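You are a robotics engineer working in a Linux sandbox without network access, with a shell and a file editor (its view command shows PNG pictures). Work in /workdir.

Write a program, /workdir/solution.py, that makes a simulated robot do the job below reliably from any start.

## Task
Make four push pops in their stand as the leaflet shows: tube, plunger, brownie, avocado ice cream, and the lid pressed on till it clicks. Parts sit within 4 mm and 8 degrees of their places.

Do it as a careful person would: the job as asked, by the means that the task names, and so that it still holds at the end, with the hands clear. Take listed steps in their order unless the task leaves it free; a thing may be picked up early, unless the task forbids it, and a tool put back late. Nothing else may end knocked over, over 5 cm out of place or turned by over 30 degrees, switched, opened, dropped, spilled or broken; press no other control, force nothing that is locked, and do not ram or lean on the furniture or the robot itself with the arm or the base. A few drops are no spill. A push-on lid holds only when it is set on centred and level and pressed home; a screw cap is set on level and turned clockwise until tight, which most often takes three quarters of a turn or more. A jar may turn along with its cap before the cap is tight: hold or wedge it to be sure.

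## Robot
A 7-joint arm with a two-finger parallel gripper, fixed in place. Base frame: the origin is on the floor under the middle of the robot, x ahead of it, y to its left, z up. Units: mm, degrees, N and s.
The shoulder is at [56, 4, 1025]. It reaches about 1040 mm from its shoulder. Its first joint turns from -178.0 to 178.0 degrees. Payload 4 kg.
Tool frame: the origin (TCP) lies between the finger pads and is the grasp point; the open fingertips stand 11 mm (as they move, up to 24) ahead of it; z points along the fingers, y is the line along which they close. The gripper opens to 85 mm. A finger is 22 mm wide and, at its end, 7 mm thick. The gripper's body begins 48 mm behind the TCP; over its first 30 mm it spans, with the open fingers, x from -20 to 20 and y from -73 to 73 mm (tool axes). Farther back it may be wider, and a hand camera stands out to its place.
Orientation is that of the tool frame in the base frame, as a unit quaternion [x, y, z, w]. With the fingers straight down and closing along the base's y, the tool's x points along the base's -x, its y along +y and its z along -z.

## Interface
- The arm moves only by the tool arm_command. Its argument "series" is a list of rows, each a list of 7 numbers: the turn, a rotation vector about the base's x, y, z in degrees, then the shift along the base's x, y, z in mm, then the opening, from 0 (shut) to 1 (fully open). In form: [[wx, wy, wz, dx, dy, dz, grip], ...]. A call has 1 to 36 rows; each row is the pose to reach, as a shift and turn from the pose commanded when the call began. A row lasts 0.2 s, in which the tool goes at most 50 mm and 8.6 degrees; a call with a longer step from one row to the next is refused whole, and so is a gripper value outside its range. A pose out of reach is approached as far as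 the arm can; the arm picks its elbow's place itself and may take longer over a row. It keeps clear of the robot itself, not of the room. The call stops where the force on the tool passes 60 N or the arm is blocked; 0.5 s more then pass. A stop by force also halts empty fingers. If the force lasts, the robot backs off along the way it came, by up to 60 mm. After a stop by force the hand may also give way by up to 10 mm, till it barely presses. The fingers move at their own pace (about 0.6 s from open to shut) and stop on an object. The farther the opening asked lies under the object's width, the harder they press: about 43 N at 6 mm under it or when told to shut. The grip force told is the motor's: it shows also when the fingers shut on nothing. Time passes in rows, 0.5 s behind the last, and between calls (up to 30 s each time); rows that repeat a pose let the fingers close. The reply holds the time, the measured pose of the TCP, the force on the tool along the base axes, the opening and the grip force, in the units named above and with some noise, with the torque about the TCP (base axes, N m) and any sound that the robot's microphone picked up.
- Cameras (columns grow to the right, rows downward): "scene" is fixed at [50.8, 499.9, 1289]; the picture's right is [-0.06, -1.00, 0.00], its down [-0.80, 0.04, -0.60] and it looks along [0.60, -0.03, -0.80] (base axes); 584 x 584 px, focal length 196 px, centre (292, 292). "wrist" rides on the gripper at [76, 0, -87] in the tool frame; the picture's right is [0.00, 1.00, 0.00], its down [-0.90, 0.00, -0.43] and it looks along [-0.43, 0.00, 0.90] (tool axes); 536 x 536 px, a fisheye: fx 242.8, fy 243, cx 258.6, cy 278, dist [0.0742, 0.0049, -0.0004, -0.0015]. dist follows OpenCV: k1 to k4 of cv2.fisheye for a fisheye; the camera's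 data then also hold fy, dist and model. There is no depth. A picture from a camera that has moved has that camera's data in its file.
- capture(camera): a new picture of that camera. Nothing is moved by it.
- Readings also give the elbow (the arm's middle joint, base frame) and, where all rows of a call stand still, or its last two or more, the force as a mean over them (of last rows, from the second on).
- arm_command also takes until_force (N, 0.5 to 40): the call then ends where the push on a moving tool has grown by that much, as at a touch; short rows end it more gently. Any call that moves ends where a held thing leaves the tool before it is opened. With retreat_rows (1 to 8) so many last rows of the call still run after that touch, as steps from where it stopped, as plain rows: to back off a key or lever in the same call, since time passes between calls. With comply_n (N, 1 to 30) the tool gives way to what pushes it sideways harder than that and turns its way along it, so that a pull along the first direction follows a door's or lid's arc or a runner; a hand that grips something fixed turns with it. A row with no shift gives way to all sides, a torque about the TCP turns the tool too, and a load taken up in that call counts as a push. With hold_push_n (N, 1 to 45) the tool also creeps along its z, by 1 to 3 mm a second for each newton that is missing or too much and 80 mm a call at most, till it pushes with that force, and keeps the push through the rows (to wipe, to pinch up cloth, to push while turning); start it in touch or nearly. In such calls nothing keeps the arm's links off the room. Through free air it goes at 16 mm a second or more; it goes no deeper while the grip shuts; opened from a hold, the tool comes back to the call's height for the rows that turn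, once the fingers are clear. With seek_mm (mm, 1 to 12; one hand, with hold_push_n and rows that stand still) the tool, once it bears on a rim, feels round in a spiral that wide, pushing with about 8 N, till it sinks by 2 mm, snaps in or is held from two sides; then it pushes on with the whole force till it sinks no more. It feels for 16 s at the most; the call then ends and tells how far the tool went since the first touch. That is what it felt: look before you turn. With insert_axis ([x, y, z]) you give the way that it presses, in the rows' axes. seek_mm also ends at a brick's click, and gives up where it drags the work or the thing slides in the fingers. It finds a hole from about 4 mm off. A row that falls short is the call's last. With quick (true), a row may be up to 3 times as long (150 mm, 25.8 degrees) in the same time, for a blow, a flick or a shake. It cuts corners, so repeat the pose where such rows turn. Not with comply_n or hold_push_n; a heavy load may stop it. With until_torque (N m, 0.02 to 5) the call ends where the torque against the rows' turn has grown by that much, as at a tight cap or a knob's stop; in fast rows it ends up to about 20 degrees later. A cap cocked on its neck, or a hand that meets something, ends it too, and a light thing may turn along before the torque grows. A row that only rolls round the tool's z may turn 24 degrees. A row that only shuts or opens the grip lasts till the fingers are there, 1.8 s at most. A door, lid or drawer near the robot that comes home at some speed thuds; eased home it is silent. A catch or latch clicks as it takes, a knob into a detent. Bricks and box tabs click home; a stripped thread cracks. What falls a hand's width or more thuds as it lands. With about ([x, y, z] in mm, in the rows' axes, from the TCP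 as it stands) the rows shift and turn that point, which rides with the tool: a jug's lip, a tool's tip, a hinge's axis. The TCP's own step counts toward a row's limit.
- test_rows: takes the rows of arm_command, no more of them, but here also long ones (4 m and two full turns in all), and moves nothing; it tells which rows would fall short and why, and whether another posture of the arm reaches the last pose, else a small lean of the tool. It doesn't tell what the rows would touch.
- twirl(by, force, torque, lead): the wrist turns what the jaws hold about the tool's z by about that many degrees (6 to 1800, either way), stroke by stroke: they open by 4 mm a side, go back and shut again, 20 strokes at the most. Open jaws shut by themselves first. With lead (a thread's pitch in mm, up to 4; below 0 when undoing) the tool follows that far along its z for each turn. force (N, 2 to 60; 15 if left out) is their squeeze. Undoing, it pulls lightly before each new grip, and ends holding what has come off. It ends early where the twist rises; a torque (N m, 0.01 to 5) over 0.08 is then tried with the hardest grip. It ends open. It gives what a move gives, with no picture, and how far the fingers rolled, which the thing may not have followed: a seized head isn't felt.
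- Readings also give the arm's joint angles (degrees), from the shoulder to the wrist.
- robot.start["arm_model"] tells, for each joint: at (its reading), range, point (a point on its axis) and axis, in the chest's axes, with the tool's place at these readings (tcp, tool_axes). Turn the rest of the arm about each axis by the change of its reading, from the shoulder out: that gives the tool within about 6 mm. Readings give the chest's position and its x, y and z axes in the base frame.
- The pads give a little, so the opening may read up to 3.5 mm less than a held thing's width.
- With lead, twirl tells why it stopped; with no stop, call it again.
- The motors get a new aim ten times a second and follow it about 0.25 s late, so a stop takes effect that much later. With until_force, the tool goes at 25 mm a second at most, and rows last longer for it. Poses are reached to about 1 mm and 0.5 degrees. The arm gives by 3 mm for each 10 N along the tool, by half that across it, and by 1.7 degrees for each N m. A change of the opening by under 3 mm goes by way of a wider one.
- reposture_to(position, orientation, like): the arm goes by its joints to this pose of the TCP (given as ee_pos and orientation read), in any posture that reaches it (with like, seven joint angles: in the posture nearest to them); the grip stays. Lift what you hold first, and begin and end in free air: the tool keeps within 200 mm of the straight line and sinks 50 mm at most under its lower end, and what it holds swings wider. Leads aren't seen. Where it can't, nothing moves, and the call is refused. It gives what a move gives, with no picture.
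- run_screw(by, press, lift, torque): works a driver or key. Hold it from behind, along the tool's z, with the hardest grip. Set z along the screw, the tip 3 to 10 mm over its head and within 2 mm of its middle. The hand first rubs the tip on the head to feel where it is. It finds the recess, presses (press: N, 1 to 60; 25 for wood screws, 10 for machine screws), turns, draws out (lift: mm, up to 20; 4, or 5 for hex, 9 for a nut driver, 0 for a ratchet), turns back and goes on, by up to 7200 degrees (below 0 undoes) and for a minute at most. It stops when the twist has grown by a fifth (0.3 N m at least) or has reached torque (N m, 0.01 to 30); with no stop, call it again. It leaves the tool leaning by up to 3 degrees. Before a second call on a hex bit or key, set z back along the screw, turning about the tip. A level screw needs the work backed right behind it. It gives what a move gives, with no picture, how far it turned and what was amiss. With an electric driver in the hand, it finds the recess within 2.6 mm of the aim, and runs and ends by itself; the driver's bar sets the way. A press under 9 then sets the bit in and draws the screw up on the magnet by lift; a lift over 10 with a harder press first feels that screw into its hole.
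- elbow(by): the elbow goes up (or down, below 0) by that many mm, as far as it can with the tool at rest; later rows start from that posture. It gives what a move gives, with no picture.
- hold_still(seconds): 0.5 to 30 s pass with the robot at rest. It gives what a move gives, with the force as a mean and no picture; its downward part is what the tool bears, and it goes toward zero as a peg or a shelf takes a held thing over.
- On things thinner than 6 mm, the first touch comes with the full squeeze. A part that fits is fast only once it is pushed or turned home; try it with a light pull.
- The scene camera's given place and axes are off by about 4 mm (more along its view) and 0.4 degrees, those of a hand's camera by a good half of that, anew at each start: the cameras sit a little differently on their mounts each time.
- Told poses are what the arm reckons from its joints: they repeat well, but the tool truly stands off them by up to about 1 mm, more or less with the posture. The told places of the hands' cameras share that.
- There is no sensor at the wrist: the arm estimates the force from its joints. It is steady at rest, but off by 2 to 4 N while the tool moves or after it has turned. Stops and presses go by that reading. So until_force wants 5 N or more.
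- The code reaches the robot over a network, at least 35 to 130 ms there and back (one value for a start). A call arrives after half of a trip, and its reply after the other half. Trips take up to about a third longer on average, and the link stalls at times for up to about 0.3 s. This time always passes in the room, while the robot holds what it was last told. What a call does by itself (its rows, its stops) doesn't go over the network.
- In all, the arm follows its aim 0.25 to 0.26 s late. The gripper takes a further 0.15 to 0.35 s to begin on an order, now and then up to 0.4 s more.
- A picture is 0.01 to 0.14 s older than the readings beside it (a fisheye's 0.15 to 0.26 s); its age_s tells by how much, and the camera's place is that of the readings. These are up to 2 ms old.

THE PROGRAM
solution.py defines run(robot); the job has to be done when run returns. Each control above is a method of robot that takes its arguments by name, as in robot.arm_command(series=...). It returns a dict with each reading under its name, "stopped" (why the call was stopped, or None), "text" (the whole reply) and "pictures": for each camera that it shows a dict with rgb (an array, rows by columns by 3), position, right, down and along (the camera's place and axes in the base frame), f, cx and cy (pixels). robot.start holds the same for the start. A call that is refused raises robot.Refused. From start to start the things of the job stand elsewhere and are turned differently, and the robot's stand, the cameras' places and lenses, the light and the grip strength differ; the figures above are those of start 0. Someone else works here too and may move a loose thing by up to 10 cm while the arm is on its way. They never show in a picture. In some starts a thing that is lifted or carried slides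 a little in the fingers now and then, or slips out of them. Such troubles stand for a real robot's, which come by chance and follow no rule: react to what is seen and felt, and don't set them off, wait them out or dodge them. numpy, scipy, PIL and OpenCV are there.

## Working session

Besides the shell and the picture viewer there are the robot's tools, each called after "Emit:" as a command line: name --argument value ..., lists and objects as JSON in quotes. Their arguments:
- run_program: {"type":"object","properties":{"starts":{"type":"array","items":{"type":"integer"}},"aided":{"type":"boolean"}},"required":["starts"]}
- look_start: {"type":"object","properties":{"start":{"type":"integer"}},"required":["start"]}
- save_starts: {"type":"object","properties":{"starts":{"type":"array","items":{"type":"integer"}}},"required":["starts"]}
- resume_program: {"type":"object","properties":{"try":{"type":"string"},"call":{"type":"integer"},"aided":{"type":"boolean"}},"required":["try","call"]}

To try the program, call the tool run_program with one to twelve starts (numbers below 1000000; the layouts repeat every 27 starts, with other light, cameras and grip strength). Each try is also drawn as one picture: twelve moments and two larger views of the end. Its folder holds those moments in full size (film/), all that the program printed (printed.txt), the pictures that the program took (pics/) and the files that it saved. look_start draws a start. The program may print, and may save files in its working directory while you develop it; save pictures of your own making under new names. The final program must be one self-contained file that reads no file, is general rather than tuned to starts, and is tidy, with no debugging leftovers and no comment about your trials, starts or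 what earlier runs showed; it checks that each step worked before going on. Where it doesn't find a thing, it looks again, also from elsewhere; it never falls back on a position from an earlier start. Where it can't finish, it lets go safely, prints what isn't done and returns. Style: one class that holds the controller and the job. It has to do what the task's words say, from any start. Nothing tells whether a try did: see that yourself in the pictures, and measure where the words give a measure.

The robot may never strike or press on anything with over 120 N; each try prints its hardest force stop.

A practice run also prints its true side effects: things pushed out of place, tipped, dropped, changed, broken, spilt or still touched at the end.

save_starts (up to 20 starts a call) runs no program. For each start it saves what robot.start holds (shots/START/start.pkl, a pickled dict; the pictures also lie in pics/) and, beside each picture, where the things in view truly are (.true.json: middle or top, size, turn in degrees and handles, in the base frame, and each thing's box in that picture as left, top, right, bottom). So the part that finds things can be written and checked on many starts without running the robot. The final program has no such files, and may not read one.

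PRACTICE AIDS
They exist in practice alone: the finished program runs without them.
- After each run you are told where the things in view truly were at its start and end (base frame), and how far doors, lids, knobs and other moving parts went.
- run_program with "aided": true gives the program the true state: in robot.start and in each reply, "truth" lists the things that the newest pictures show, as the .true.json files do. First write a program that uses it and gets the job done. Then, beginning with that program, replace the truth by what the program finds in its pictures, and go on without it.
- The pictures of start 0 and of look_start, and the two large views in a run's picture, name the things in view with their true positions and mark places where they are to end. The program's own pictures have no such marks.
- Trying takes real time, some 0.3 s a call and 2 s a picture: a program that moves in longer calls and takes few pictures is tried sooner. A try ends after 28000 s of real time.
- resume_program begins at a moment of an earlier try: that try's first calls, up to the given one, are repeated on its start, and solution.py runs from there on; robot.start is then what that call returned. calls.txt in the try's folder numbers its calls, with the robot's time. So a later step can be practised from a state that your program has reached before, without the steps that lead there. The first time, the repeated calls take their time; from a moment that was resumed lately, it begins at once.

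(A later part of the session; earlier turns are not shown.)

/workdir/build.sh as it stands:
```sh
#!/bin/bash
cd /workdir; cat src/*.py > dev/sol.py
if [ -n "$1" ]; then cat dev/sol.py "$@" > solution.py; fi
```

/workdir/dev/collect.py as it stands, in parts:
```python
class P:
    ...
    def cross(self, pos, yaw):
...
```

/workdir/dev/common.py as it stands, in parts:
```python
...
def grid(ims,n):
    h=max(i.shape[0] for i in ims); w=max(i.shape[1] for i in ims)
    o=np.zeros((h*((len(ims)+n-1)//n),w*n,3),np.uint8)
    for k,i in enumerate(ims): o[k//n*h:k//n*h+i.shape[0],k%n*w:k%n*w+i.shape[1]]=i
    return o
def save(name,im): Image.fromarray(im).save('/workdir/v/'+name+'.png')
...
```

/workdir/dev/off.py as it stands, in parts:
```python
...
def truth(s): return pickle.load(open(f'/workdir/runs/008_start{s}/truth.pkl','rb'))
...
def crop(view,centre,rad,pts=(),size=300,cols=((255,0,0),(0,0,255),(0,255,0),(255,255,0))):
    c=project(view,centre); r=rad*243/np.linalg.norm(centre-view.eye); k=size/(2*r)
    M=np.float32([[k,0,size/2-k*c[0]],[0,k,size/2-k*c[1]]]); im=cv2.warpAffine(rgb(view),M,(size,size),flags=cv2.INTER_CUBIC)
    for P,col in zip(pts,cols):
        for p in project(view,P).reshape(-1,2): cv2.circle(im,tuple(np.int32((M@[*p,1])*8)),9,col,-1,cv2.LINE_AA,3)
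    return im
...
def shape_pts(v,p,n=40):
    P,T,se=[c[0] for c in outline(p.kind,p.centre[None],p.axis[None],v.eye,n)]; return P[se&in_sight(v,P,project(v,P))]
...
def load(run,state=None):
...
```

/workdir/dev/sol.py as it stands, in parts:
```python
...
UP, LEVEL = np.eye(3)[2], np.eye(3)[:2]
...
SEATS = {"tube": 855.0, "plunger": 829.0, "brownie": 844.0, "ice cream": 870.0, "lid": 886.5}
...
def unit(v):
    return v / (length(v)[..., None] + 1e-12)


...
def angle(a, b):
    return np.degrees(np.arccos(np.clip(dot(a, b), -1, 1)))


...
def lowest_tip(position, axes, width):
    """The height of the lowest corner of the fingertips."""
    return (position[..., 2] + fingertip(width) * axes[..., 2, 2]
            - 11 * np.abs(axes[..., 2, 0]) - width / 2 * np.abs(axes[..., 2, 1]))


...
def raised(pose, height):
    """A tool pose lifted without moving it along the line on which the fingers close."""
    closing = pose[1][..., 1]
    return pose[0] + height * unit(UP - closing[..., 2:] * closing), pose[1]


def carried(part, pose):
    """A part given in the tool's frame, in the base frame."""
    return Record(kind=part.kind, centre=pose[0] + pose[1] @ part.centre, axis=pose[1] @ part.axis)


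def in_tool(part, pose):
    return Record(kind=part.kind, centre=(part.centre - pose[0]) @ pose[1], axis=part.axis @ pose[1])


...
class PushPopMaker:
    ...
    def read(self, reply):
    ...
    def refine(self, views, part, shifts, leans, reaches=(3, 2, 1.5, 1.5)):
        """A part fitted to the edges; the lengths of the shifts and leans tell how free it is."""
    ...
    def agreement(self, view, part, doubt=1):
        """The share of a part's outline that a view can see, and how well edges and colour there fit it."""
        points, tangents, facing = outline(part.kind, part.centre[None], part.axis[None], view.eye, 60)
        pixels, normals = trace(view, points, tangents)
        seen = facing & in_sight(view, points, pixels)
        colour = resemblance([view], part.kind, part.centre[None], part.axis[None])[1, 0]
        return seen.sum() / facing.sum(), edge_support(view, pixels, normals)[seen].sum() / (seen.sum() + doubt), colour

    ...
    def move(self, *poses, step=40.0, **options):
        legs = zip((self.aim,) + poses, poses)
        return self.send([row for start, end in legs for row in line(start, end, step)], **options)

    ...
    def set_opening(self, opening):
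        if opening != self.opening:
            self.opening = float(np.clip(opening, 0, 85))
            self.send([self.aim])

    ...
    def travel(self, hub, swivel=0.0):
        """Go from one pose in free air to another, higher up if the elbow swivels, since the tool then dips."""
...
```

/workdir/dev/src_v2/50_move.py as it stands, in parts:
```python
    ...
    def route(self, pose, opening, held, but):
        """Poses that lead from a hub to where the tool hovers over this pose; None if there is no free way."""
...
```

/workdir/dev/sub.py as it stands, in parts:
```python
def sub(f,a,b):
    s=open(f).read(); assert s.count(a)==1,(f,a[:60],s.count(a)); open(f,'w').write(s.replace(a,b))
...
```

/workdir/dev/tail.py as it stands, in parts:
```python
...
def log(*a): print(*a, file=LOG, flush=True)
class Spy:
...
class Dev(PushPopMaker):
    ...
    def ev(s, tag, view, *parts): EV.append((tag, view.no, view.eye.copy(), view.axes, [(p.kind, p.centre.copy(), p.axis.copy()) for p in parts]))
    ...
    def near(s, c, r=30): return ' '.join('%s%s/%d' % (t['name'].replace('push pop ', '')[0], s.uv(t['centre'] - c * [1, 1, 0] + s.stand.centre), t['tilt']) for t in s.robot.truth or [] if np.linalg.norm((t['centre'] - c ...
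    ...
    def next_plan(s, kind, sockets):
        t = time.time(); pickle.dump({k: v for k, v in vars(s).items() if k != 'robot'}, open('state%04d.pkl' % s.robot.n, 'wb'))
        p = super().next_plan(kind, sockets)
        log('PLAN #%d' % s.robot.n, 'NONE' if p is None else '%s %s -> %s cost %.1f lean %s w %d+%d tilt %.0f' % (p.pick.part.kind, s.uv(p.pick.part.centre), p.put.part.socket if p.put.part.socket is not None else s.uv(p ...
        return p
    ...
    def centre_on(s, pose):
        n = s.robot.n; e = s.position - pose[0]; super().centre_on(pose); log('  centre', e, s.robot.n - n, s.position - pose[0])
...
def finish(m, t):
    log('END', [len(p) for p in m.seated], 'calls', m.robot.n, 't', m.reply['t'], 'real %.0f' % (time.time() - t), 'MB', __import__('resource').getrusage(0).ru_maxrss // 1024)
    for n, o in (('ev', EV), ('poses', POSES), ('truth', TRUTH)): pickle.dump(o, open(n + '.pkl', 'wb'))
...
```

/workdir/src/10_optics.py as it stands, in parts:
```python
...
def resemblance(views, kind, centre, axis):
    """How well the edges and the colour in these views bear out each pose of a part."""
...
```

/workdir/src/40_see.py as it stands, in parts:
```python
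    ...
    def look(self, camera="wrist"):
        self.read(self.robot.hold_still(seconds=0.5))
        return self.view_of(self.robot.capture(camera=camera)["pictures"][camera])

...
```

```bash
cd /workdir && export OMP_NUM_THREADS=1 && cat > dev/t50.py <<'E'
from off import *
m,view,nos=load('021_start52',337)
EV=pickle.load(open('/workdir/runs/021_start52/ev.pkl','rb'))
ims=[]
for no in (276,280,353,357):
    v=view(no); e=[e for e in EV if e[0]=='held' and e[1]==no][0]
    P=[Record(kind=k,centre=c,axis=a) for k,c,a in e[4]]
    t=min([t for t in m.T[no] if t['name']=='plunger'],key=lambda t:np.linalg.norm(t['centre']-P[0].centre))
    print(no,{k:t[k] for k in t if k not in('box','name')}); print(P[0].centre,P[0].axis,P[0].centre-32*P[0].axis, 'tool',m.axes.T, 'sight',unit(P[0].centre-v.eye))
    ims+=[crop(v,P[0].centre-15*UP,55,[],400),crop(v,P[0].centre-15*UP,55,[shape_pts(v,P[0])],400)]
save('a',grid(ims,4))
E
cd dev && python t50.py; sed -n 1,292p ../src/10_optics.py | grep -n "^def "; sed -n '/^def outline/,/^def resemblance/p;/^def resemblance/,/^def [a-q]/p' ../src/10_optics.py
```

```text
276 {'centre': [469.0, 113.0, 943.0], 'size': [43.0, 43.0, 72.0], 'yaw': 54.0, 'tilt': 2, 'foot_top_z': [906.0, 979.0]}
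[465.01 116.45 973.39] [-0.    0.01  1.  ] [465.14 116.21 941.39] tool [[-0.4   0.31 -0.86]
 [ 0.61  0.79 -0.  ]
 [ 0.68 -0.53 -0.5 ]] sight [ 0.79 -0.62  0.05]
280 {'centre': [469.0, 112.0, 888.0], 'size': [43.0, 43.0, 72.0], 'yaw': 54.0, 'tilt': 2, 'foot_top_z': [851.0, 924.0]}
[466.1  115.54 918.44] [0. 0. 1.] [466.07 115.43 886.44] tool [[-0.4   0.31 -0.86]
 [ 0.61  0.79  0.  ]
 [ 0.68 -0.52 -0.51]] sight [ 0.79 -0.62  0.04]
353 {'centre': [466.0, 34.0, 937.0], 'size': [43.0, 43.0, 72.0], 'yaw': -11.0, 'tilt': 3, 'foot_top_z': [900.0, 975.0]}
[467.03  41.22 972.5 ] [-0.  0.  1.] [467.08  41.21 940.5 ] tool [[ 0.    0.94 -0.34]
 [ 1.    0.    0.  ]
 [ 0.   -0.34 -0.94]] sight [-0.01 -0.8  -0.61]
357 {'centre': [467.0, 32.0, 882.0], 'size': [43.0, 43.0, 72.0], 'yaw': -11.0, 'tilt': 3, 'foot_top_z': [845.0, 920.0]}
[467.07  38.36 917.04] [-0.    0.01  1.  ] [467.08  38.15 885.04] tool [[ 0.    0.94 -0.34]
 [ 1.    0.    0.  ]
 [ 0.   -0.34 -0.94]] sight [-0.01 -0.8  -0.61]
1:def lens_radius(view, theta):
7:def project(view, points):
18:def rays(view, pixels):
26:def sample(image, pixels):
33:def in_sight(view, points, pixels):
37:def blur(image, sigma):
41:def edge_field(tone):
50:def likeness(view, what):
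70:def circle(centre, axis, radius, count):
78:def outline(kind, centre, axis, eye, count):
111:def filling(kind, centre, axis):
123:def corners(kind, centre, axis):
131:def outer_points(part):
135:def halo(kind, centre, axis, eye):
148:def cover(view, part):
155:def hide(view, part):
160:def trace(view, points, tangents):
167:def edge_support(view, pixels, normals):
173:def resemblance(views, kind, centre, axis):
189:def nearest_edges(view, pixels, normals, reach):
204:def robust_step(slopes, gaps, weights, x, spread, widths):
213:def fit_edges(model, spread, reaches=(4, 3, 2, 2, 1.5)):
235:def match_edges(model, guesses):
241:def mosaic(views, images, points, doubt=0.01):
251:def border(half_x, half_y):
258:def top_edges(solid):
265:def best_placing(grid, layers, yaws):
287:def level_grid(origin, yaw, ahead, left, step):
def outline(kind, centre, axis, eye, count):
    """Points, tangents and visibility of the edges of a part, for a stack of its poses."""
    height = dot(eye - centre, axis)[:, None]
    sideways = eye - centre - height * axis
    away = length(sideways)[:, None] + 1e-6
    toward = sideways / away
    pieces = []
    for low, high, radius in SHAPES[kind]:
        if radius > 10:
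            out, tangents = circle(0 * centre, axis, 1, count)
            wall_facing = dot(out, sideways[:, None]) - radius
            for level, sign in ((low, -1), (high, 1)):
                end, end_facing = sign * axis[:, None], sign * (height - level)
                points = (centre + level * axis)[:, None] + radius * out
                seen = (wall_facing > 0) | (end_facing > 0) | (kind == "tube")
                if kind in EDGE_RADII:
                    grazed = unit(np.abs(end_facing)[..., None] * out + np.abs(wall_facing)[..., None] * end)
                    points = points + EDGE_RADII[kind] * (grazed - out - end)
                pieces.append((points, tangents, wall_facing * end_facing < 0 if kind == "brownie" else seen))
        steps = max(1, round((high - low) * count / 160))
        levels = low + (high - low) * (np.arange(steps)[:, None] + 0.5) / steps
        cosine = np.minimum(radius / away, 1)
        for side in (-1, 1):
            out = cosine * toward + side * np.sqrt(1 - cosine ** 2) * np.cross(axis, toward)
            points = (centre + radius * out)[:, None] + levels * axis[:, None]
            seen = np.repeat(cosine < 0.9, steps, 1)
            if radius < 10:
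                share = (high - levels.T) / np.maximum(height - levels.T, 1e-6)
                seen &= (height < high) | (share * away > SHAPES[kind][0][2] + 2)
            pieces.append((points, np.broadcast_to(axis[:, None], points.shape), seen))
    return [np.concatenate(column, 1) for column in zip(*pieces)]


def filling(kind, centre, axis):
    """Points spread through the inside of a part, for a stack of its poses."""
    points = []
    for low, high, radius in SHAPES[kind]:
        if radius > 10:
            points += [circle(centre + level * axis, axis, radius - 5, 6)[0] for level in (low + 4, high - 4)]
            points.append(centre[:, None])
        else:
            points.append(centre[:, None] + np.linspace(low + 3, high - 8, 8)[:, None] * axis[:, None])
    return np.concatenate(points, 1)


def corners(kind, centre, axis):
    """Points on the rims of a part and at the tip of its stick, for a stack of its poses."""
    (low, high, radius), *stick = SHAPES[kind]
    points = [circle(centre + level * axis, axis, radius, 12)[0] for level in (low, high)]
    points += [centre[:, None] + np.linspace(high, low, 6)[:, None] * axis[:, None] for low, high, _ in stick]
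    return np.concatenate(points, 1)


def outer_points(part):
    return corners(part.kind, part.centre[None], part.axis[None])[0]


def halo(kind, centre, axis, eye):
    """Points that show just outside a part, for a stack of its poses."""
    low, high, radius = SHAPES[kind][0]
    sight, axis = unit(centre - eye), axis[:, None]
    out = circle(0 * centre, sight, 1, 10)[0]
    along = dot(out, axis)[..., None]
    points = [np.where(along > 0, high, low) * axis + radius * unit(out - along * axis) + 6 * out]
    for low, high, radius in SHAPES[kind][1:]:
        aside = unit(np.cross(axis, sight[:, None])) * (radius + 6)
        points += [(low + np.array([[5], [25]])) * axis + side * aside for side in (-1, 1)]
    return centre[:, None] + np.concatenate(points, 1)


def cover(view, part):
    """The pixels on which the body of a part shows."""
    shown = project(view, outer_points(part)[:24])
    hull = cv2.convexHull(np.int32(shown + 0.1 * (shown - shown.mean(0)) + 0.5))
    return cv2.fillConvexPoly(np.zeros(view.depth.shape, np.uint8), hull, 1) > 0


def hide(view, part):
    """Let a view see no farther than the front of a part."""
    view.depth = np.minimum(view.depth, np.float32(np.where(cover(view, part), length(part.centre - view.eye) - 22, 3000)))


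def trace(view, points, tangents):
    """Where edge points lie in a picture, and their normals there."""
    pixels = project(view, points)
    along = unit(project(view, points + 0.5 * tangents) - pixels)
    return pixels, along[..., ::-1] * np.float32([1, -1])


def edge_support(view, pixels, normals):
    field = sample(view.edges, pixels)
    x, y = normals[..., 0], normals[..., 1]
    return field[..., 0] * (x * x - y * y) + field[..., 1] * 2 * x * y


def resemblance(views, kind, centre, axis):
def resemblance(views, kind, centre, axis):
    """How well the edges and the colour in these views bear out each pose of a part."""
    sums = np.zeros((3, 2, len(centre)))
    inside = filling(kind, centre, axis)
    for view in views:
        points, tangents, seen = outline(kind, centre, axis, view.eye, 20)
        pixels, normals = trace(view, points, tangents)
        seen = seen & in_sight(view, points, pixels)
        sums[0] += (edge_support(view, pixels, normals) * seen).sum(1), seen.sum(1)
        for total, points in zip(sums[1:], (inside, halo(kind, centre, axis, view.eye))):
            pixels = project(view, points)
            seen = in_sight(view, points, pixels)
            total += (sample(likeness(view, kind), pixels) * seen).sum(1), seen.sum(1)
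    return sums[:, 0] / (sums[:, 1] + [[20], [1], [0.1]])


def nearest_edges(view, pixels, normals, reach):
```

View /workdir/v/a.png

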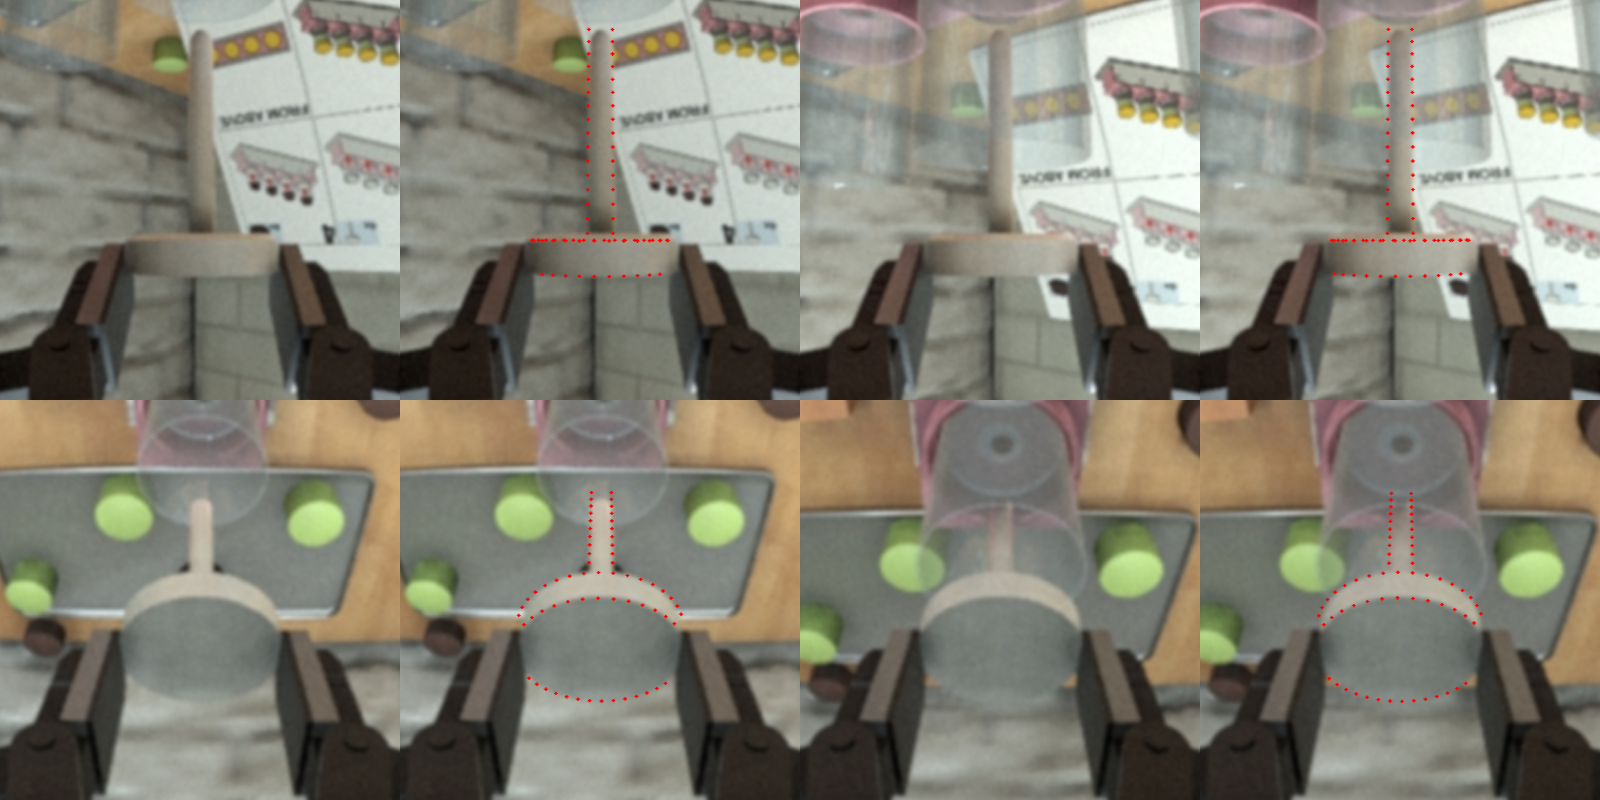

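```bash
cd /workdir && export OMP_NUM_THREADS=1 && cat > dev/t51.py <<'E'
from off import *
D=[]
for d in sorted(sum([glob.glob(f'/workdir/runs/{r}_start*') for r in ('016','017','021','020')],[])):
    EV=pickle.load(open(d+'/ev.pkl','rb')); T=pickle.load(open(d+'/truth.pkl','rb')); PO=pickle.load(open(d+'/poses.pkl','rb'))
    last=-99
    for e in EV:
        if e[0]!='held': continue
        no=e[1]; P=[Record(kind=k,centre=c,axis=a) for k,c,a in e[4]]; k=P[0].kind
        mid=lambda p:p.centre+p.axis*{'plunger':-32,'lid':3.5}.get(k,0)
        ts=[t for t in T[no] or [] if k in t['name'] and 'rack' not in t['name']]
        first=no-last>6; last=no
        if not ts: continue
        t=min(ts,key=lambda t:np.linalg.norm(t['centre']-mid(P[0])))
        if np.linalg.norm(t['centre']-mid(P[0]))>25: continue
        s=unit(P[0].centre-e[2]); y=PO[no][1][:,1]; F=np.array([s,np.cross(y,s),y])
        D.append(dict(run=d.split('/')[-1],no=no,kind=k,first=first,est=P[0],prior=P[1],true=np.array(t['centre']),tilt=t['tilt'],F=F,err=F@(t['centre']-mid(P[0])),perr=F@(t['centre']-mid(P[1])),h=np.hypot(*(t['centre']-mid(P[0]))[:2]),w=PO[no][2],up=P[0].axis[2]>.8 and P[0].centre[2]>840))
pickle.dump(D,open('held.pkl','wb'))
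for k in SEATS:
    E=[x for x in D if x['kind']==k and x['up'] and not x['first']]; e=np.array([x['err'] for x in E]); h=np.array([x['h'] for x in E])
    print(k,len(E),'med',np.median(e,0),'sd',e.std(0),'h>2.5:',(h>2.5).sum(),'h>3.5',(h>3.5).sum())
    for x in E:
        if x['h']>3 : print('   ',x['run'],x['no'],x['err'].round(1),'h %.1f'%x['h'],'tilt',x['tilt'])
E
cd dev && python t51.py; sed -n '/^def edge_field/,/^def likeness/p;/^def nearest_edges/,/^def mosaic/p' ../src/10_optics.py
```

```text
def edge_field(tone):
    """Edge strength, from 0 to 1, times the cosine and sine of twice the edge's normal."""
    dx = cv2.Scharr(tone, -1, 1, 0, scale=1 / 32)
    dy = cv2.Scharr(tone, -1, 0, 1, scale=1 / 32)
    field = blur(cv2.merge([(dx * dx - dy * dy).sum(2), 2 * (dx * dy).sum(2)]), 0.6)
    size = length(field)
    return field / (size + 0.35 * blur(size, 2.5) + 0.012 ** 2)[..., None]


def likeness(view, what):
def nearest_edges(view, pixels, normals, reach):
    """How far along each normal the likeliest edge lies, and how clear it is."""
    steps = np.arange(-reach - 1, reach + 1.1, 0.5, dtype=np.float32)
    line = pixels[:, None] + steps[:, None] * normals[:, None]
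    along = normals[:, None, ::-1] * np.float32([1, -1])
    profile = sum(sample(view.rgb, line + shift * along) for shift in (-1.2, 0, 1.2)) + 30
    profile = profile / profile.mean(1, keepdims=True) @ TONES
    slope = length(profile[:, 2:] - profile[:, :-2])
    before, here, after = slope[:, :-2], slope[:, 1:-1], slope[:, 2:]
    clarity = here ** 2 / (here ** 2 + 0.025 ** 2) * ((here >= before) & (here > after))
    best = np.arange(len(pixels)), np.argmax(clarity * np.sqrt(here) * np.exp(-(steps[2:-2] / reach) ** 2), 1)
    bend = np.minimum(before - 2 * here + after, -1e-9)
    return (steps[2:-2] + np.clip(0.25 * (before - after) / bend, -0.5, 0.5))[best], clarity[best]


def robust_step(slopes, gaps, weights, x, spread, widths):
    """The change of x that closes most of the gaps, paying ever less heed to the wide ones."""
    step = np.zeros(len(x))
    for width in widths:
        weighted = slopes.T * (weights / (1 + ((gaps - slopes @ step) / width) ** 2))
        step = np.linalg.solve(weighted @ slopes + np.diag(spread ** -2), weighted @ gaps - x / spread ** 2)
    return step


def fit_edges(model, spread, reaches=(4, 3, 2, 2, 1.5)):
    """The parameters that lay a model on the pictures' edges, held near zero by their spread.

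    model(parameters) gives, for each picture, its view, points, tangents and visibility.
    """
    spread = np.array(spread, float)
    x = np.zeros(len(spread))
    for reach in reaches:
        nudged = [model(x + 0.05 * step) for step in np.eye(len(x))]
        slopes, gaps, weights = [], [], []
        for index, (view, points, tangents, seen) in enumerate(model(x)):
            pixels, normals = trace(view, points, tangents)
            gap, clarity = nearest_edges(view, pixels, normals, reach)
            slopes.append(np.stack([dot(project(*other[index][:2]) - pixels, normals) / 0.05
                                    for other in nudged], 1))
            gaps.append(gap)
            weights.append(clarity * (seen & in_sight(view, points, pixels)))
        slopes, gaps, weights = (np.concatenate(v).astype(float) for v in (slopes, gaps, weights))
        x += robust_step(slopes, gaps, weights, x, spread, reach * np.array([1, 0.5, 0.3, 0.3]))
    return x


def match_edges(model, guesses):
    """Like fit_edges(), but starting from the best of these guesses."""
    rough = max(guesses, key=lambda x: sum(edge_support(shown[0], *trace(*shown[:3])).sum() for shown in model(x)))
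    return rough + fit_edges(lambda step: model(rough + step), guesses.std(0), (1.5, 1, 1))


def mosaic(views, images, points, doubt=0.01):Traceback (most recent call last):
  File "/workdir/dev/t51.py", line 4, in <module>
    EV=pickle.load(open(d+'/ev.pkl','rb')); T=pickle.load(open(d+'/truth.pkl','rb')); PO=pickle.load(open(d+'/poses.pkl','rb'))
                   ~~~~^^^^^^^^^^^^^^^^^^
FileNotFoundError: [Errno 2] No such file or directory: '/workdir/runs/016_start7/ev.pkl'
```

```bash
cd /workdir/dev && export OMP_NUM_THREADS=1 && sed -i "s|^    EV=pickle|    if not glob.glob(d+'/ev.pkl'): continue\n    EV=pickle|" t51.py && python t51.py
```

```text
tube 137 med [-0.34  0.34 -0.3 ] sd [0.65 0.51 0.55] h>2.5: 0 h>3.5 0
plunger 129 med [-0.22  0.06 -0.3 ] sd [1.23 0.69 0.6 ] h>2.5: 8 h>3.5 2
    016_start1 414 [ 2.7 -1.5 -0.4] h 3.1 tilt 1
    021_start52 280 [ 4.5 -1.4 -0.9] h 4.5 tilt 2
    021_start52 357 [ 6.7 -1.3 -0.1] h 6.2 tilt 3
brownie 124 med [-0.04  0.   -0.35] sd [0.53 0.44 0.52] h>2.5: 0 h>3.5 0
ice cream 91 med [ 0.01  0.17 -0.33] sd [0.59 0.44 0.55] h>2.5: 0 h>3.5 0
lid 0 med nan sd nan h>2.5: 0 h>3.5 0
numpy/_core/fromnumeric.py:3860: RuntimeWarning: Mean of empty slice.
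  return _methods._mean(a, axis=axis, dtype=dtype,
numpy/_core/_methods.py:144: RuntimeWarning: invalid value encountered in scalar divide
  ret = ret.dtype.type(ret / rcount)
numpy/_core/_methods.py:222: RuntimeWarning: Degrees of freedom <= 0 for slice
  ret = _var(a, axis=axis, dtype=dtype, out=out, ddof=ddof,
numpy/_core/_methods.py:180: RuntimeWarning: invalid value encountered in divide
  arrmean = um.true_divide(arrmean, div, out=arrmean,
numpy/_core/_methods.py:214: RuntimeWarning: invalid value encountered in scalar divide
  ret = ret.dtype.type(ret / rcount)
```

```bash
cd /workdir/dev && export OMP_NUM_THREADS=1 && cp -r ../src src_v4 && cat > t52.py <<'E'
from off import *
D=pickle.load(open('held.pkl','rb')); out=[]; rng=np.random.default_rng(0)
for run in sorted({x['run'] for x in D}):
    m,view,nos=load(run); X=[x for x in D if x['run']==run]
    for i,x in enumerate(X):
        if not(x['first'] and x['up'] and i+1<len(X) and not X[i+1]['first']): continue
        if x['kind']!='plunger' and np.linalg.norm(x['perr'])<2.5 and rng.random()>.25: continue
        V=[]
        for y in (x,X[i+1]):
            v=view(y['no']); v.likeness={}; v.pose=(m.position,m.axes)
            V.append(Record(rgb=np.uint8(v.rgb+.5)[100:420,130:390],no=y['no']))
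        out.append((run,x['no'],X[i+1]['no']))
pickle.dump(out,open('held_sel.pkl','wb')); print(len(out))
E
python - <<'E'
import sys; sys.path.insert(0,'.')
import pickle,numpy as np
from off import *
D=pickle.load(open('held.pkl','rb')); rng=np.random.default_rng(0); S=[]
for x,y in zip(D,D[1:]):
    if x['first'] and x['up'] and not y['first'] and x['run']==y['run'] and (x['kind']=='plunger' or np.linalg.norm(x['perr'])>2.5 or rng.random()<.25): S.append((x,y))
pickle.dump(S,open('held_sel.pkl','wb')); print(len(S))
for x,y in S:
    if x['kind']=='plunger' and (np.linalg.norm(x['perr'])>3 or y['h']>2.2): print(x['run'],x['no'],'prior',x['perr'].round(1),'final',y['err'].round(1),'tilt',x['tilt'],y['tilt'],'sightz %.2f'%x['F'][0,2])
E
```

```text
214
016_start1 188 prior [ 2.  -1.6 -0.5] final [ 2.4 -1.2  0.2] tilt 2 0 sightz -0.21
016_start1 260 prior [ 3.7 -0.5 -0. ] final [ 1.7 -1.  -0.4] tilt 0 0 sightz -0.58
016_start1 332 prior [ 3.4 -1.4  0.8] final [ 2.1 -0.4 -0.8] tilt 1 1 sightz -0.52
016_start1 410 prior [3.8 0.  0.9] final [ 2.7 -1.5 -0.4] tilt 1 1 sightz -0.59
016_start12 339 prior [2.4 1.7 0.3] final [ 3.2  0.5 -0.2] tilt 1 1 sightz -0.59
016_start4 247 prior [-1.   0.2 -1.3] final [-0.9  0.4 -2.5] tilt 3 3 sightz -0.97
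017_start15 332 prior [3.3 1.7 0.1] final [ 3.4 -0.3 -0.3] tilt 2 2 sightz -0.60
017_start18 475 prior [ 4.9  1.1 -0.2] final [-0.8 -2.7 -0.5] tilt 5 7 sightz -0.06
017_start19 221 prior [-0.2 -1.1  3.2] final [ 0.7 -0.5  2.6] tilt 4 4 sightz -0.93
017_start7 189 prior [-0.4  0.3 -0.3] final [-2.3  0.6 -0.6] tilt 2 1 sightz -0.29
017_start8 344 prior [4.4 2.1 1. ] final [ 0.7  0.4 -0.8] tilt 2 2 sightz -0.53
021_start50 238 prior [-0.5  1.7 -1. ] final [-0.4  2.2 -1.5] tilt 3 3 sightz -0.99
021_start52 276 prior [ 3.2 -3.3 -0.5] final [ 4.5 -1.4 -0.9] tilt 2 2 sightz 0.05
021_start52 353 prior [ 6.6  0.3 -1. ] final [ 6.7 -1.3 -0.1] tilt 3 3 sightz -0.61
021_start53 227 prior [2.3 3.9 0.1] final [-0.8 -0.3 -1.1] tilt 1 1 sightz -0.73
```

```bash
cd /workdir/dev && export OMP_NUM_THREADS=1 && python - <<'E'
from sub import *
sub('../src/10_optics.py','''            pieces.append((points, np.broadcast_to(axis[:, None], points.shape), seen))
''','''            pieces.append((points, np.broadcast_to(axis[:, None], points.shape), seen))
        if radius < 10:
            tip, aside = centre + (low + radius) * axis, np.cross(axis, toward)[:, None]
            onward = np.cross(aside, unit(eye - tip)[:, None])
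            arc = np.linspace(-0.7, 0.7, count // 7)[:, None]
            pieces.append((tip[:, None] + radius * (np.cos(arc) * onward + np.sin(arc) * aside),
                           np.cos(arc) * aside - np.sin(arc) * onward, np.repeat(seen[:, :1], len(arc), 1)))
''')
E
cat sub.py; ../build.sh; cat > t53.py <<'E'
from off import *
S=pickle.load(open('held_sel.pkl','rb')); part=int(sys.argv[1]); S=[s for s in S if s[0]['kind']=='plunger' or len(sys.argv)>2]
runs=sorted({s[0]['run'] for s in S})[part::2]
exec(open('variants.py').read())
R=[]
for run in runs:
    m,view,nos=load(run)
    for x,y in S:
        if x['run']!=run: continue
        V=[]
        for z in (x,y): v=view(z['no']); V.append((v,m.position,m.axes))
        r=dict(run=run,no=x['no'],kind=x['kind'],perr=x['perr'],tilt=y['tilt'])
        for name,f in VAR.items():
            held=in_tool(x['prior'],V[0][1:]); m.random=np.random.default_rng(0)
            for v,m.position,m.axes in V: held=f(m,Record(**vars(v)),held)
            p=carried(held,V[1][1:]); e=y['true']-(p.centre+p.axis*{'plunger':-32,'lid':3.5}.get(p.kind,0))
            r[name]=np.r_[y['F']@e,np.hypot(*e[:2]),angle(p.axis,UP)-y['tilt']]
        R.append(r)
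pickle.dump(R,open(f'held_r{part}.pkl','wb'))
E
cat > t54.py <<'E'
import pickle,numpy as np
np.set_printoptions(precision=2,suppress=True,linewidth=160)
R=pickle.load(open('held_r0.pkl','rb'))+pickle.load(open('held_r1.pkl','rb'))
for kind in sorted({r['kind'] for r in R}):
  for n in list(R[0])[5:]:
    Q=[r for r in R if r['kind']==kind]; e=np.array([r[n] for r in Q]); print(kind,n.ljust(14),'mean',e.mean(0),'sd',e.std(0),'h>2,2.5,3',[(e[:,3]>t).sum().item() for t in(2,2.5,3)],[(Q[i]['run'],Q[i]['no'],e[i,3].round(1).item()) for i in np.argsort(-e[:,3])[:2]])
E
cat > variants.py <<'E'
def make(bare,depth,sw):
    def measure_held(self, view, held):
        if bare:
            view.depth=view.depth.copy(); view.depth[:410]=3000
        pose, closing = (self.position, self.axes), self.axes[:, 1]
        expected = carried(held, pose)
        along = expected.axis if abs(held.axis[1]) < 0.7 else self.axes[:, 2]
        pitch, sight = np.cross(closing, along), unit(expected.centre - view.eye)
        draws = self.random.normal(size=(4, 2000, 1)) * np.linspace(0, 1.3, 2000)[:, None]
        fits = []
        for sideways, lengthways, swivel, charge in ((1.6, 0.7, 0.4, 0), (7, 7, 1, 0.06), (7, 7, 18, 0.14)):
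            centre = (expected.centre + sideways * draws[0] * pitch + lengthways * draws[1] * along + 0.4 * draws[2] * closing)
            axis = unit(expected.axis + np.radians(swivel) * draws[3] * pitch)
            best = np.argmax(resemblance([view], held.kind, centre, axis)[0] - 0.012 * np.sum(draws[..., 0] ** 2, 0))
            part = self.refine([view], Record(kind=held.kind, centre=centre[best], axis=axis[best]),
                               [2 * np.cross(closing, sight), 0.5 * closing, max(0.4 * lengthways,depth) * sight],
                               [max(swivel,sw) * pitch, max(0.4,sw) * closing], (2, 1.5, 1.5))
            fits.append((self.agreement(view, part, doubt=20)[1] - charge, part))
        return in_tool(max(fits, key=lambda fit: fit[0])[1], pose)
    return measure_held
VAR={str(a):make(*a) for a in [(0,0,0),(1,0,0),(0,2,1.5),(1,2,1.5),(1,1,.7)]}
E
(python t53.py 0 & python t53.py 1; wait) 2>&1 | tail; python t54.py
```

```text
def sub(f,a,b):
    s=open(f).read(); assert s.count(a)==1,(f,a[:60],s.count(a)); open(f,'w').write(s.replace(a,b))
def rep(f,start,end,new):
    s=open(f).read(); a=s.index(start); b=s.index(end,a+1) if end else len(s); open(f,'w').write(s[:a]+new+s[b:])
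plunger (0, 0, 0)      mean [-0.15  0.04 -0.3   0.92 -0.36] sd [0.8  0.64 0.6  0.55 0.94] h>2,2.5,3 [6, 3, 0] [('017_start19', 221, 2.8), ('021_start50', 238, 2.6)]
plunger (1, 0, 0)      mean [-0.31  0.05 -0.3   0.92 -0.36] sd [0.76 0.62 0.6  0.54 0.92] h>2,2.5,3 [5, 3, 0] [('021_start50', 238, 2.7), ('017_start19', 221, 2.7)]
plunger (0, 2, 1.5)    mean [ 0.11  0.06 -0.32  0.96 -0.14] sd [1.   0.64 0.54 0.69 0.86] h>2,2.5,3 [7, 6, 2] [('021_start52', 353, 4.3), ('020_start28', 1188, 3.8)]
plunger (1, 2, 1.5)    mean [-0.42  0.08 -0.32  0.87 -0.1 ] sd [0.65 0.64 0.53 0.5  0.84] h>2,2.5,3 [4, 2, 0] [('016_start4', 247, 2.8), ('021_start50', 238, 2.5)]
plunger (1, 1, 0.7)    mean [-0.39  0.06 -0.31  0.87 -0.24] sd [0.65 0.61 0.59 0.51 0.91] h>2,2.5,3 [5, 2, 0] [('021_start50', 238, 2.6), ('016_start4', 247, 2.6)]
```

```bash
cd /workdir/dev && export OMP_NUM_THREADS=1 && sed -i 's/for a in \[(0,0,0).*/for a in [(0,0,0),(1,0,0),(1,1,.7)]}/' variants.py && (python t53.py 0 a & python t53.py 1 a; wait) 2>&1 | tail; python t54.py | grep -v ^plunger; python - <<'E'
import pickle
D=pickle.load(open('held.pkl','rb')); print(sum(x['kind']=='lid' for x in D))
T=pickle.load(open('/workdir/runs/021_start51/truth.pkl','rb')); print([t['name'] for t in T[762]])
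E
grep -h -B9 -A3 "lower #762" ../runs/021_start51/log.txt | cut -c1-120; for r in 016 017 021; do cat ../runs/${r}_start*/log.txt | awk '/^PLAN/{k=$3} k=="lid"&&/lower.*FAILED/{f++} k=="lid"&&/pressed/{p++} k=="lid"&&/lower/{n++} END{print n,f,p}'; done
```

```text
brownie (0, 0, 0)      mean [-0.19  0.01 -0.37  0.78 -5.83] sd [ 0.42  0.44  0.63  0.41 32.28] h>2,2.5,3 [0, 0, 0] [('021_start53', 547, 1.8), ('020_start30', 695, 1.8)]
brownie (1, 0, 0)      mean [-0.17  0.01 -0.37  0.77 -5.82] sd [ 0.41  0.45  0.62  0.41 32.29] h>2,2.5,3 [0, 0, 0] [('021_start53', 547, 1.9), ('020_start30', 695, 1.7)]
brownie (1, 1, 0.7)    mean [ 0.06  0.   -0.38  0.76 -5.74] sd [ 0.46  0.45  0.63  0.41 32.34] h>2,2.5,3 [0, 0, 0] [('021_start53', 547, 1.9), ('020_start30', 695, 1.8)]
ice cream (0, 0, 0)      mean [ 0.3   0.08 -0.37  0.84  0.03] sd [0.74 0.46 0.66 0.55 0.45] h>2,2.5,3 [1, 0, 0] [('021_start53', 613, 2.1), ('021_start51', 569, 1.9)]
ice cream (1, 0, 0)      mean [ 0.31  0.07 -0.35  0.84  0.04] sd [0.77 0.46 0.66 0.56 0.45] h>2,2.5,3 [1, 0, 0] [('021_start53', 613, 2.1), ('021_start51', 569, 1.9)]
ice cream (1, 1, 0.7)    mean [ 0.25  0.06 -0.35  0.8   0.27] sd [0.53 0.46 0.67 0.47 0.5 ] h>2,2.5,3 [1, 0, 0] [('021_start53', 613, 2.1), ('021_start51', 569, 1.8)]
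tube (0, 0, 0)      mean [-0.28  0.2  -0.32  0.85 -0.13] sd [0.66 0.48 0.48 0.36 0.59] h>2,2.5,3 [0, 0, 0] [('017_start7', 123, 1.5), ('016_start11', 155, 1.5)]
tube (1, 0, 0)      mean [ 0.01  0.14 -0.34  0.76 -0.1 ] sd [0.59 0.47 0.48 0.35 0.6 ] h>2,2.5,3 [0, 0, 0] [('016_start11', 155, 1.3), ('016_start1', 155, 1.3)]
tube (1, 1, 0.7)    mean [ 0.16  0.12 -0.33  0.72 -0.05] sd [0.54 0.46 0.48 0.36 0.61] h>2,2.5,3 [0, 0, 0] [('021_start51', 151, 1.3), ('016_start1', 155, 1.3)]
0
['push pop stand', 'push pop tube', 'plunger', 'brownie round', 'avocado ice cream round', 'push pop tube', 'plunger', 'brownie round', 'avocado ice cream round', 'push pop tube', 'plunger', 'brownie round', 'avocado ice cream round', 'push pop tube', 'plunger', 'brownie round']
  carry #750 low 29 top 0 dj 0.0 j3 0.1 0.2s
  held #752  [-0.1  0.4  0. ] lean -0.2 [0.77, 0.73, 0.93] z 961.3 b[  1.    0.4 844. ]/0 p[  0.3   1.1 797. ]/0 a[  1. 
    shift #752 [0.7 0.4 0. ]
  held #756  [-0.2  0.1  0.1] lean 0.0 [0.77, 0.72, 0.93] z 906.1 b[ -0.2   1.  844. ]/0 p[ -0.9   1.7 797. ]/0 a[ -0.2 
    shift #756 [ 0.9  0.2 -0. ]
  centre [ 0.3 -0.2  4.2] 2 [ 0.1 -0.1 -0.2]
  #759 arm_command ["stopped in row 8: the force on the tool changed by as much as was asked; the commanded pose now lie
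  held #762 SLID [-0.3 -0.1  0.6] lean 14.9 [0.81, 0.77, 0.93] z 904.6 b[  0.5   0.1 844. ]/0 p[  0.5   1.5 797. ]/0 a[ 
    shift #762 [ 1.  -0.   0.1]
  lower #762 FAILED [-0.6 -0.6 19.2] [0.0, 0.1, -0.6]
STOCK #783 4 missing [0, 0, 0, 0, 0] min score 0.75
    found lid [-54.  268.3 745.5] tilt 0 sc 0.75 
PLAN #783 lid [-54.  268.3 745.5] -> 2 cost 0.3 lean 0.0 w 57+14 tilt 0 4s
38 1 1
36  
37 1 1
```

```bash
cd /workdir/dev && export OMP_NUM_THREADS=1 && cat > t55.py <<'E'
from off import *
exec(open('variants.py').read()); R=[]
for d in sorted(glob.glob('/workdir/runs/021_start*')+glob.glob('/workdir/runs/017_start*')):
    EV=pickle.load(open(d+'/ev.pkl','rb')); E=[e for e in EV if e[0]=='held' and e[4][0][0]=='lid']
    m,view,nos=load(d.split('/')[-1])
    for a,b in zip(E,E[1:]):
        if b[1]-a[1]!=4: continue
        V=[]
        for z in (a,b): v=view(z[1]); V.append((v,m.position,m.axes))
        r=[]
        for name,f in VAR.items():
            h0=held=in_tool(Record(kind='lid',centre=a[4][1][1],axis=a[4][1][2]),V[0][1:]); m.random=np.random.default_rng(0)
            for v,m.position,m.axes in V: held=f(m,Record(**vars(v)),held)
            r.append(np.r_[held.centre-h0.centre,np.degrees(held.axis-h0.axis)[:2]])
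        R.append(r)
R=np.array(R); print(len(R)); print(R.mean(0)); print(R.std(0)); print((R-R[:,:1]).std(0),np.abs(R-R[:,:1]).max(0))
E
python t55.py
```

```text
73
[[-0.24  0.35  0.23 -0.08  0.04]
 [-0.32  0.33  0.36 -0.02  0.05]
 [-0.26  0.33  0.27 -0.04  0.09]]
[[0.16 0.2  0.26 0.19 0.08]
 [0.17 0.17 0.23 0.21 0.1 ]
 [0.19 0.17 0.34 0.27 0.2 ]]
[[0.   0.   0.   0.   0.  ]
 [0.11 0.06 0.18 0.11 0.04]
 [0.13 0.06 0.2  0.18 0.13]] [[0.   0.   0.   0.   0.  ]
 [0.47 0.17 0.82 0.31 0.09]
 [0.41 0.16 0.61 0.63 0.33]]
```

```bash
cd /workdir/dev && python - <<'E'
from sub import *
f='../src/40_see.py'
sub(f,'''        fits = []
        for sideways, lengthways, swivel, charge in ((1.6, 0.7, 0.4, 0), (7, 7, 1, 0.06), (7, 7, 18, 0.14)):
''','''        clear, fits = Record(**vars(view)), []
        clear.depth = np.full_like(view.depth, 3000) * (view.depth.max(1, keepdims=True) > 0)
        for sideways, lengthways, swivel, charge in ((1.6, 0.7, 0.7, 0), (7, 7, 1, 0.06), (7, 7, 18, 0.14)):
''')
sub(f,'''            best = np.argmax(resemblance([view], held.kind, centre, axis)[0] - 0.012 * np.sum(draws[..., 0] ** 2, 0))
            part = self.refine([view], Record(kind=held.kind, centre=centre[best], axis=axis[best]),
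                               [2 * np.cross(closing, sight), 0.5 * closing, 0.4 * lengthways * sight],
                               [swivel * pitch, 0.4 * closing], (2, 1.5, 1.5))
            fits.append((self.agreement(view, part, doubt=20)[1] - charge, part))
''','''            best = np.argmax(resemblance([clear], held.kind, centre, axis)[0] - 0.012 * np.sum(draws[..., 0] ** 2, 0))
            part = self.refine([clear], Record(kind=held.kind, centre=centre[best], axis=axis[best]),
                               [2 * np.cross(closing, sight), 0.5 * closing, max(0.4 * lengthways, 1) * sight],
                               [swivel * pitch, 0.7 * closing], (2, 1.5, 1.5))
            fits.append((self.agreement(clear, part, doubt=20)[1] - charge, part))
''')
E
cat > exp6.py <<'E'

def run(robot):
    m = Dev(Spy(robot)); t = time.time()
    try:
        vars(m).update(pickle.load(open('/workdir/runs/021_start52/state0375.pkl', 'rb')))
        pick = m.next_plan('plunger', [0]).pick; part = pick.part.beside
        m.travel(pick.route[0], pick.swivel); m.opening = pick.width + pick.play; m.move(*pick.route[1:])
        pose = pick.pose; log('tip', lowest_tip(*pose, pick.width), pick.width)
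        m.move(raised(pose, 30)); m.move(pose, step=5, until_force=9); m.centre_on(pose); log(m.position - pose[0], m.reply['wrist_force'])
        m.set_opening(pick.width - 1.5); m.look(); log(m.width, m.reply['gripper_force'], m.reply['wrist_force'], m.near(part.centre))
        for h in (3, 12, 30):
            m.move(raised(pose, h), step=3); m.look(); log(m.width, m.reply['gripper_force'], m.near(part.centre))
    except Exception: log(traceback.format_exc()); print('CRASH')
    finish(m, t)
E
cd ..; ./build.sh dev/tail.py dev/exp6.py; sed -n '373,377p' runs/021_start52/calls.txt | cut -c1-100
```

```text
373 503.4 s reposture_to
374 504.4 s hold_still
375 504.5 s capture
376 511.8 s reposture_to
377 512.8 s hold_still
```

Emit:
resume_program --try "runs/021_start52" --call 375 --aided true

```text
start 52: the program ran to its end; ended at 524 s after 16 calls; force stops 0; side effects: none; picture: runs/022_start52/film.png
truly, at the start (base frame, mm): push pop stand middle [467.0, 152.0, 786.0], turned -91.0 degrees; push pop tube middle [302.0, 371.0, 777.0], turned 160.0 degrees; plunger middle [293.0, 17.0, 753.0], turned -122.0 degrees; brownie round middle [257.0, -78.0, 751.0], turned -139.0 degrees; avocado ice cream round middle [317.0, -161.0, 759.0], turned -176.0 degrees; push pop tube middle [399.0, 367.0, 777.0], turned -102.0 degrees; plunger middle [363.0, 203.0, 780.0], turned -88.0 degrees; brownie round middle [306.0, -245.0, 751.0], turned 105.0 degrees; avocado ice cream round middle [549.0, -81.0, 759.0], turned 9.0 degrees; push pop tube middle [577.0, 307.0, 777.0], turned -80.0 degrees; plunger middle [574.0, 142.0, 753.0], turned 80.0 degrees; brownie round middle [586.0, 19.0, 751.0], turned 126.0 degrees; avocado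 ice cream round middle [735.0, -143.0, 755.0], turned 124.0 degrees; push pop tube middle [588.0, 379.0, 777.0], turned -97.0 degrees; plunger middle [240.0, 184.0, 747.0], turned 122.0 degrees; brownie round middle [465.0, -163.0, 755.0], turned -17.0 degrees
truly, at the end (base frame, mm): push pop stand middle [467.0, 152.0, 786.0], turned -91.0 degrees; push pop tube middle [466.0, 39.0, 855.0], turned 160.0 degrees; plunger middle [466.0, 31.0, 858.0], turned -13.0 degrees; brownie round middle [257.0, -78.0, 751.0], turned -139.0 degrees; avocado ice cream round middle [317.0, -161.0, 759.0], turned -176.0 degrees; push pop tube middle [468.0, 191.0, 855.0], turned -95.0 degrees; plunger middle [467.0, 190.0, 797.0], turned -100.0 degrees; brownie round middle [306.0, -245.0, 751.0], turned 105.0 degrees; avocado ice cream round middle [549.0, -81.0, 759.0], turned 9.0 degrees; push pop tube middle [469.0, 266.0, 855.0], turned -80.0 degrees; plunger middle [467.0, 114.0, 797.0], turned 60.0 degrees; brownie round middle [586.0, 19.0, 751.0], turned 126.0 degrees; avocado ice cream round middle [735.0, -143.0, 755.0], turned 124.0 degrees; push pop tube middle [467.0, 115.0, 855.0], turned -97.0 degrees; plunger middle [468.0, 266.0, 797.0], turned 109.0 degrees; brownie round middle [465.0, -163.0, 755.0], turned -17.0 degrees
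```

```bash
cd /workdir; cat $(ls -d runs/* | tail -1)/log.txt | cut -c1-200; ls -d runs/* | tail -1
```

```text
PLAN #0 plunger [   0.1 -113.3  889.4] -> 0 cost 0.2 lean 15.0 w 40+9 tilt 1 0s
tip 892.5 40.21932355309403
  centre [ 0.2 -0.  -0.2] 0 [ 0.2 -0.  -0.2]
[ 0.2 -0.  -0.2] [-0.9, 0.3, 0.7]
40.0 1.2 [-0.8, 0.3, 1.1] t[ -0.7  -0.6 855. ]/0 p[ -0.7  -8.6 858. ]/15
39.2 0.0 t[ -0.7  -0.6 855. ]/0 p[ -0.7  -8.6 858. ]/15
39.2 0.0 t[ -0.7  -0.6 855. ]/0 p[ -0.7  -8.6 858. ]/15
39.2 0.0 t[ -0.7  -0.6 855. ]/0 p[ -0.7  -8.6 858. ]/15
END [1, 2, 2, 2] calls 16 t 524.1 real 36 MB 125
runs/022_start52
```

```bash
cd /workdir/dev && cat > exp6.py <<'E'

def run(robot):
    m = Dev(Spy(robot)); t = time.time()
    try:
        vars(m).update(pickle.load(open('/workdir/runs/021_start52/state0375.pkl', 'rb')))
        pick = m.next_plan('plunger', [0]).pick; part = pick.part.beside
        m.travel(pick.route[0], pick.swivel); m.opening = 46; m.move(*pick.route[1:])
        low = unit(part.axis * [1, 1, 0]); base = pick.pose[0] - low * ((pick.pose[0] - part.centre) @ low)
        for aside, touch, squeeze in ((0, 1, 2.5), (4, 1, 2.5), (8, 1, 2.5), (8, 1, 4), (4, 1, 4), (0, 1, 4), (12, 1, 3), (0, 1, 12)):
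            w = 2 * np.sqrt(21.5 ** 2 - aside ** 2); m.set_opening(46)
            pose = (base - (aside + 11 if aside else 4) * low, pick.pose[1])
            m.move(raised(pose, 6)); m.centre_on(raised(pose, 6))
            for dz in np.arange(1, -5, -.5):
                m.move(raised(pose, dz)); m.read(m.robot.hold_still(seconds=.5))
                if dz == 1: f0 = m.reply['wrist_force'][2]
                if abs(m.reply['wrist_force'][2] - f0) > 1.5: break
            log('TRY', aside, squeeze, 'w', round(w, 1), 'dz', dz, 'tip', lowest_tip(m.position, m.axes, 46).round(1), m.reply['wrist_force'])
            pose = m.aim
            m.set_opening(w - squeeze); m.look(); log(m.width, m.reply['gripper_force'], m.reply['wrist_force'], m.near(part.centre))
            m.move(raised(pose, 6), step=1.5); m.look(); log(m.width, m.reply['gripper_force'], m.near(part.centre))
            m.move(raised(pose, 1), step=1.5, until_force=7) if m.reply['gripper_force'] > 1 else 0
    except Exception: log(traceback.format_exc()); print('CRASH')
    finish(m, t)
E
cd ..; ./build.sh dev/tail.py dev/exp6.py
```

```text
(no output)
```

Emit:
resume_program --try "runs/021_start52" --call 375 --aided true

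```text
start 52: the program ran to its end; ended at 703 s after 213 calls; force stops 0; side effects: pop plunger0 is still touched; picture: runs/023_start52/film.png
truly, at the start (base frame, mm): push pop stand middle [467.0, 152.0, 786.0], turned -91.0 degrees; push pop tube middle [302.0, 371.0, 777.0], turned 160.0 degrees; plunger middle [293.0, 17.0, 753.0], turned -122.0 degrees; brownie round middle [257.0, -78.0, 751.0], turned -139.0 degrees; avocado ice cream round middle [317.0, -161.0, 759.0], turned -176.0 degrees; push pop tube middle [399.0, 367.0, 777.0], turned -102.0 degrees; plunger middle [363.0, 203.0, 780.0], turned -88.0 degrees; brownie round middle [306.0, -245.0, 751.0], turned 105.0 degrees; avocado ice cream round middle [549.0, -81.0, 759.0], turned 9.0 degrees; push pop tube middle [577.0, 307.0, 777.0], turned -80.0 degrees; plunger middle [574.0, 142.0, 753.0], turned 80.0 degrees; brownie round middle [586.0, 19.0, 751.0], turned 126.0 degrees; avocado ice cream round middle [735.0, -143.0, 755.0], turned 124.0 degrees; push pop tube middle [588.0, 379.0, 777.0], turned -97.0 degrees; plunger middle [240.0, 184.0, 747.0], turned 122.0 degrees; brownie round middle [465.0, -163.0, 755.0], turned -17.0 degrees
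truly, at the end (base frame, mm): push pop stand middle [467.0, 152.0, 786.0], turned -91.0 degrees; push pop tube middle [464.0, 38.0, 856.0], turned 170.0 degrees; plunger middle [469.0, 30.0, 859.0], turned -10.0 degrees; brownie round middle [257.0, -78.0, 751.0], turned -139.0 degrees; avocado ice cream round middle [317.0, -161.0, 759.0], turned -176.0 degrees; push pop tube middle [468.0, 191.0, 855.0], turned -95.0 degrees; plunger middle [467.0, 190.0, 797.0], turned -100.0 degrees; brownie round middle [306.0, -245.0, 751.0], turned 105.0 degrees; avocado ice cream round middle [549.0, -81.0, 759.0], turned 9.0 degrees; push pop tube middle [469.0, 266.0, 855.0], turned -80.0 degrees; plunger middle [467.0, 114.0, 797.0], turned 60.0 degrees; brownie round middle [586.0, 19.0, 751.0], turned 126.0 degrees; avocado ice cream round middle [735.0, -143.0, 755.0], turned 124.0 degrees; push pop tube middle [466.0, 115.0, 855.0], turned -97.0 degrees; plunger middle [468.0, 266.0, 797.0], turned 109.0 degrees; brownie round middle [465.0, -163.0, 755.0], turned -17.0 degrees
```

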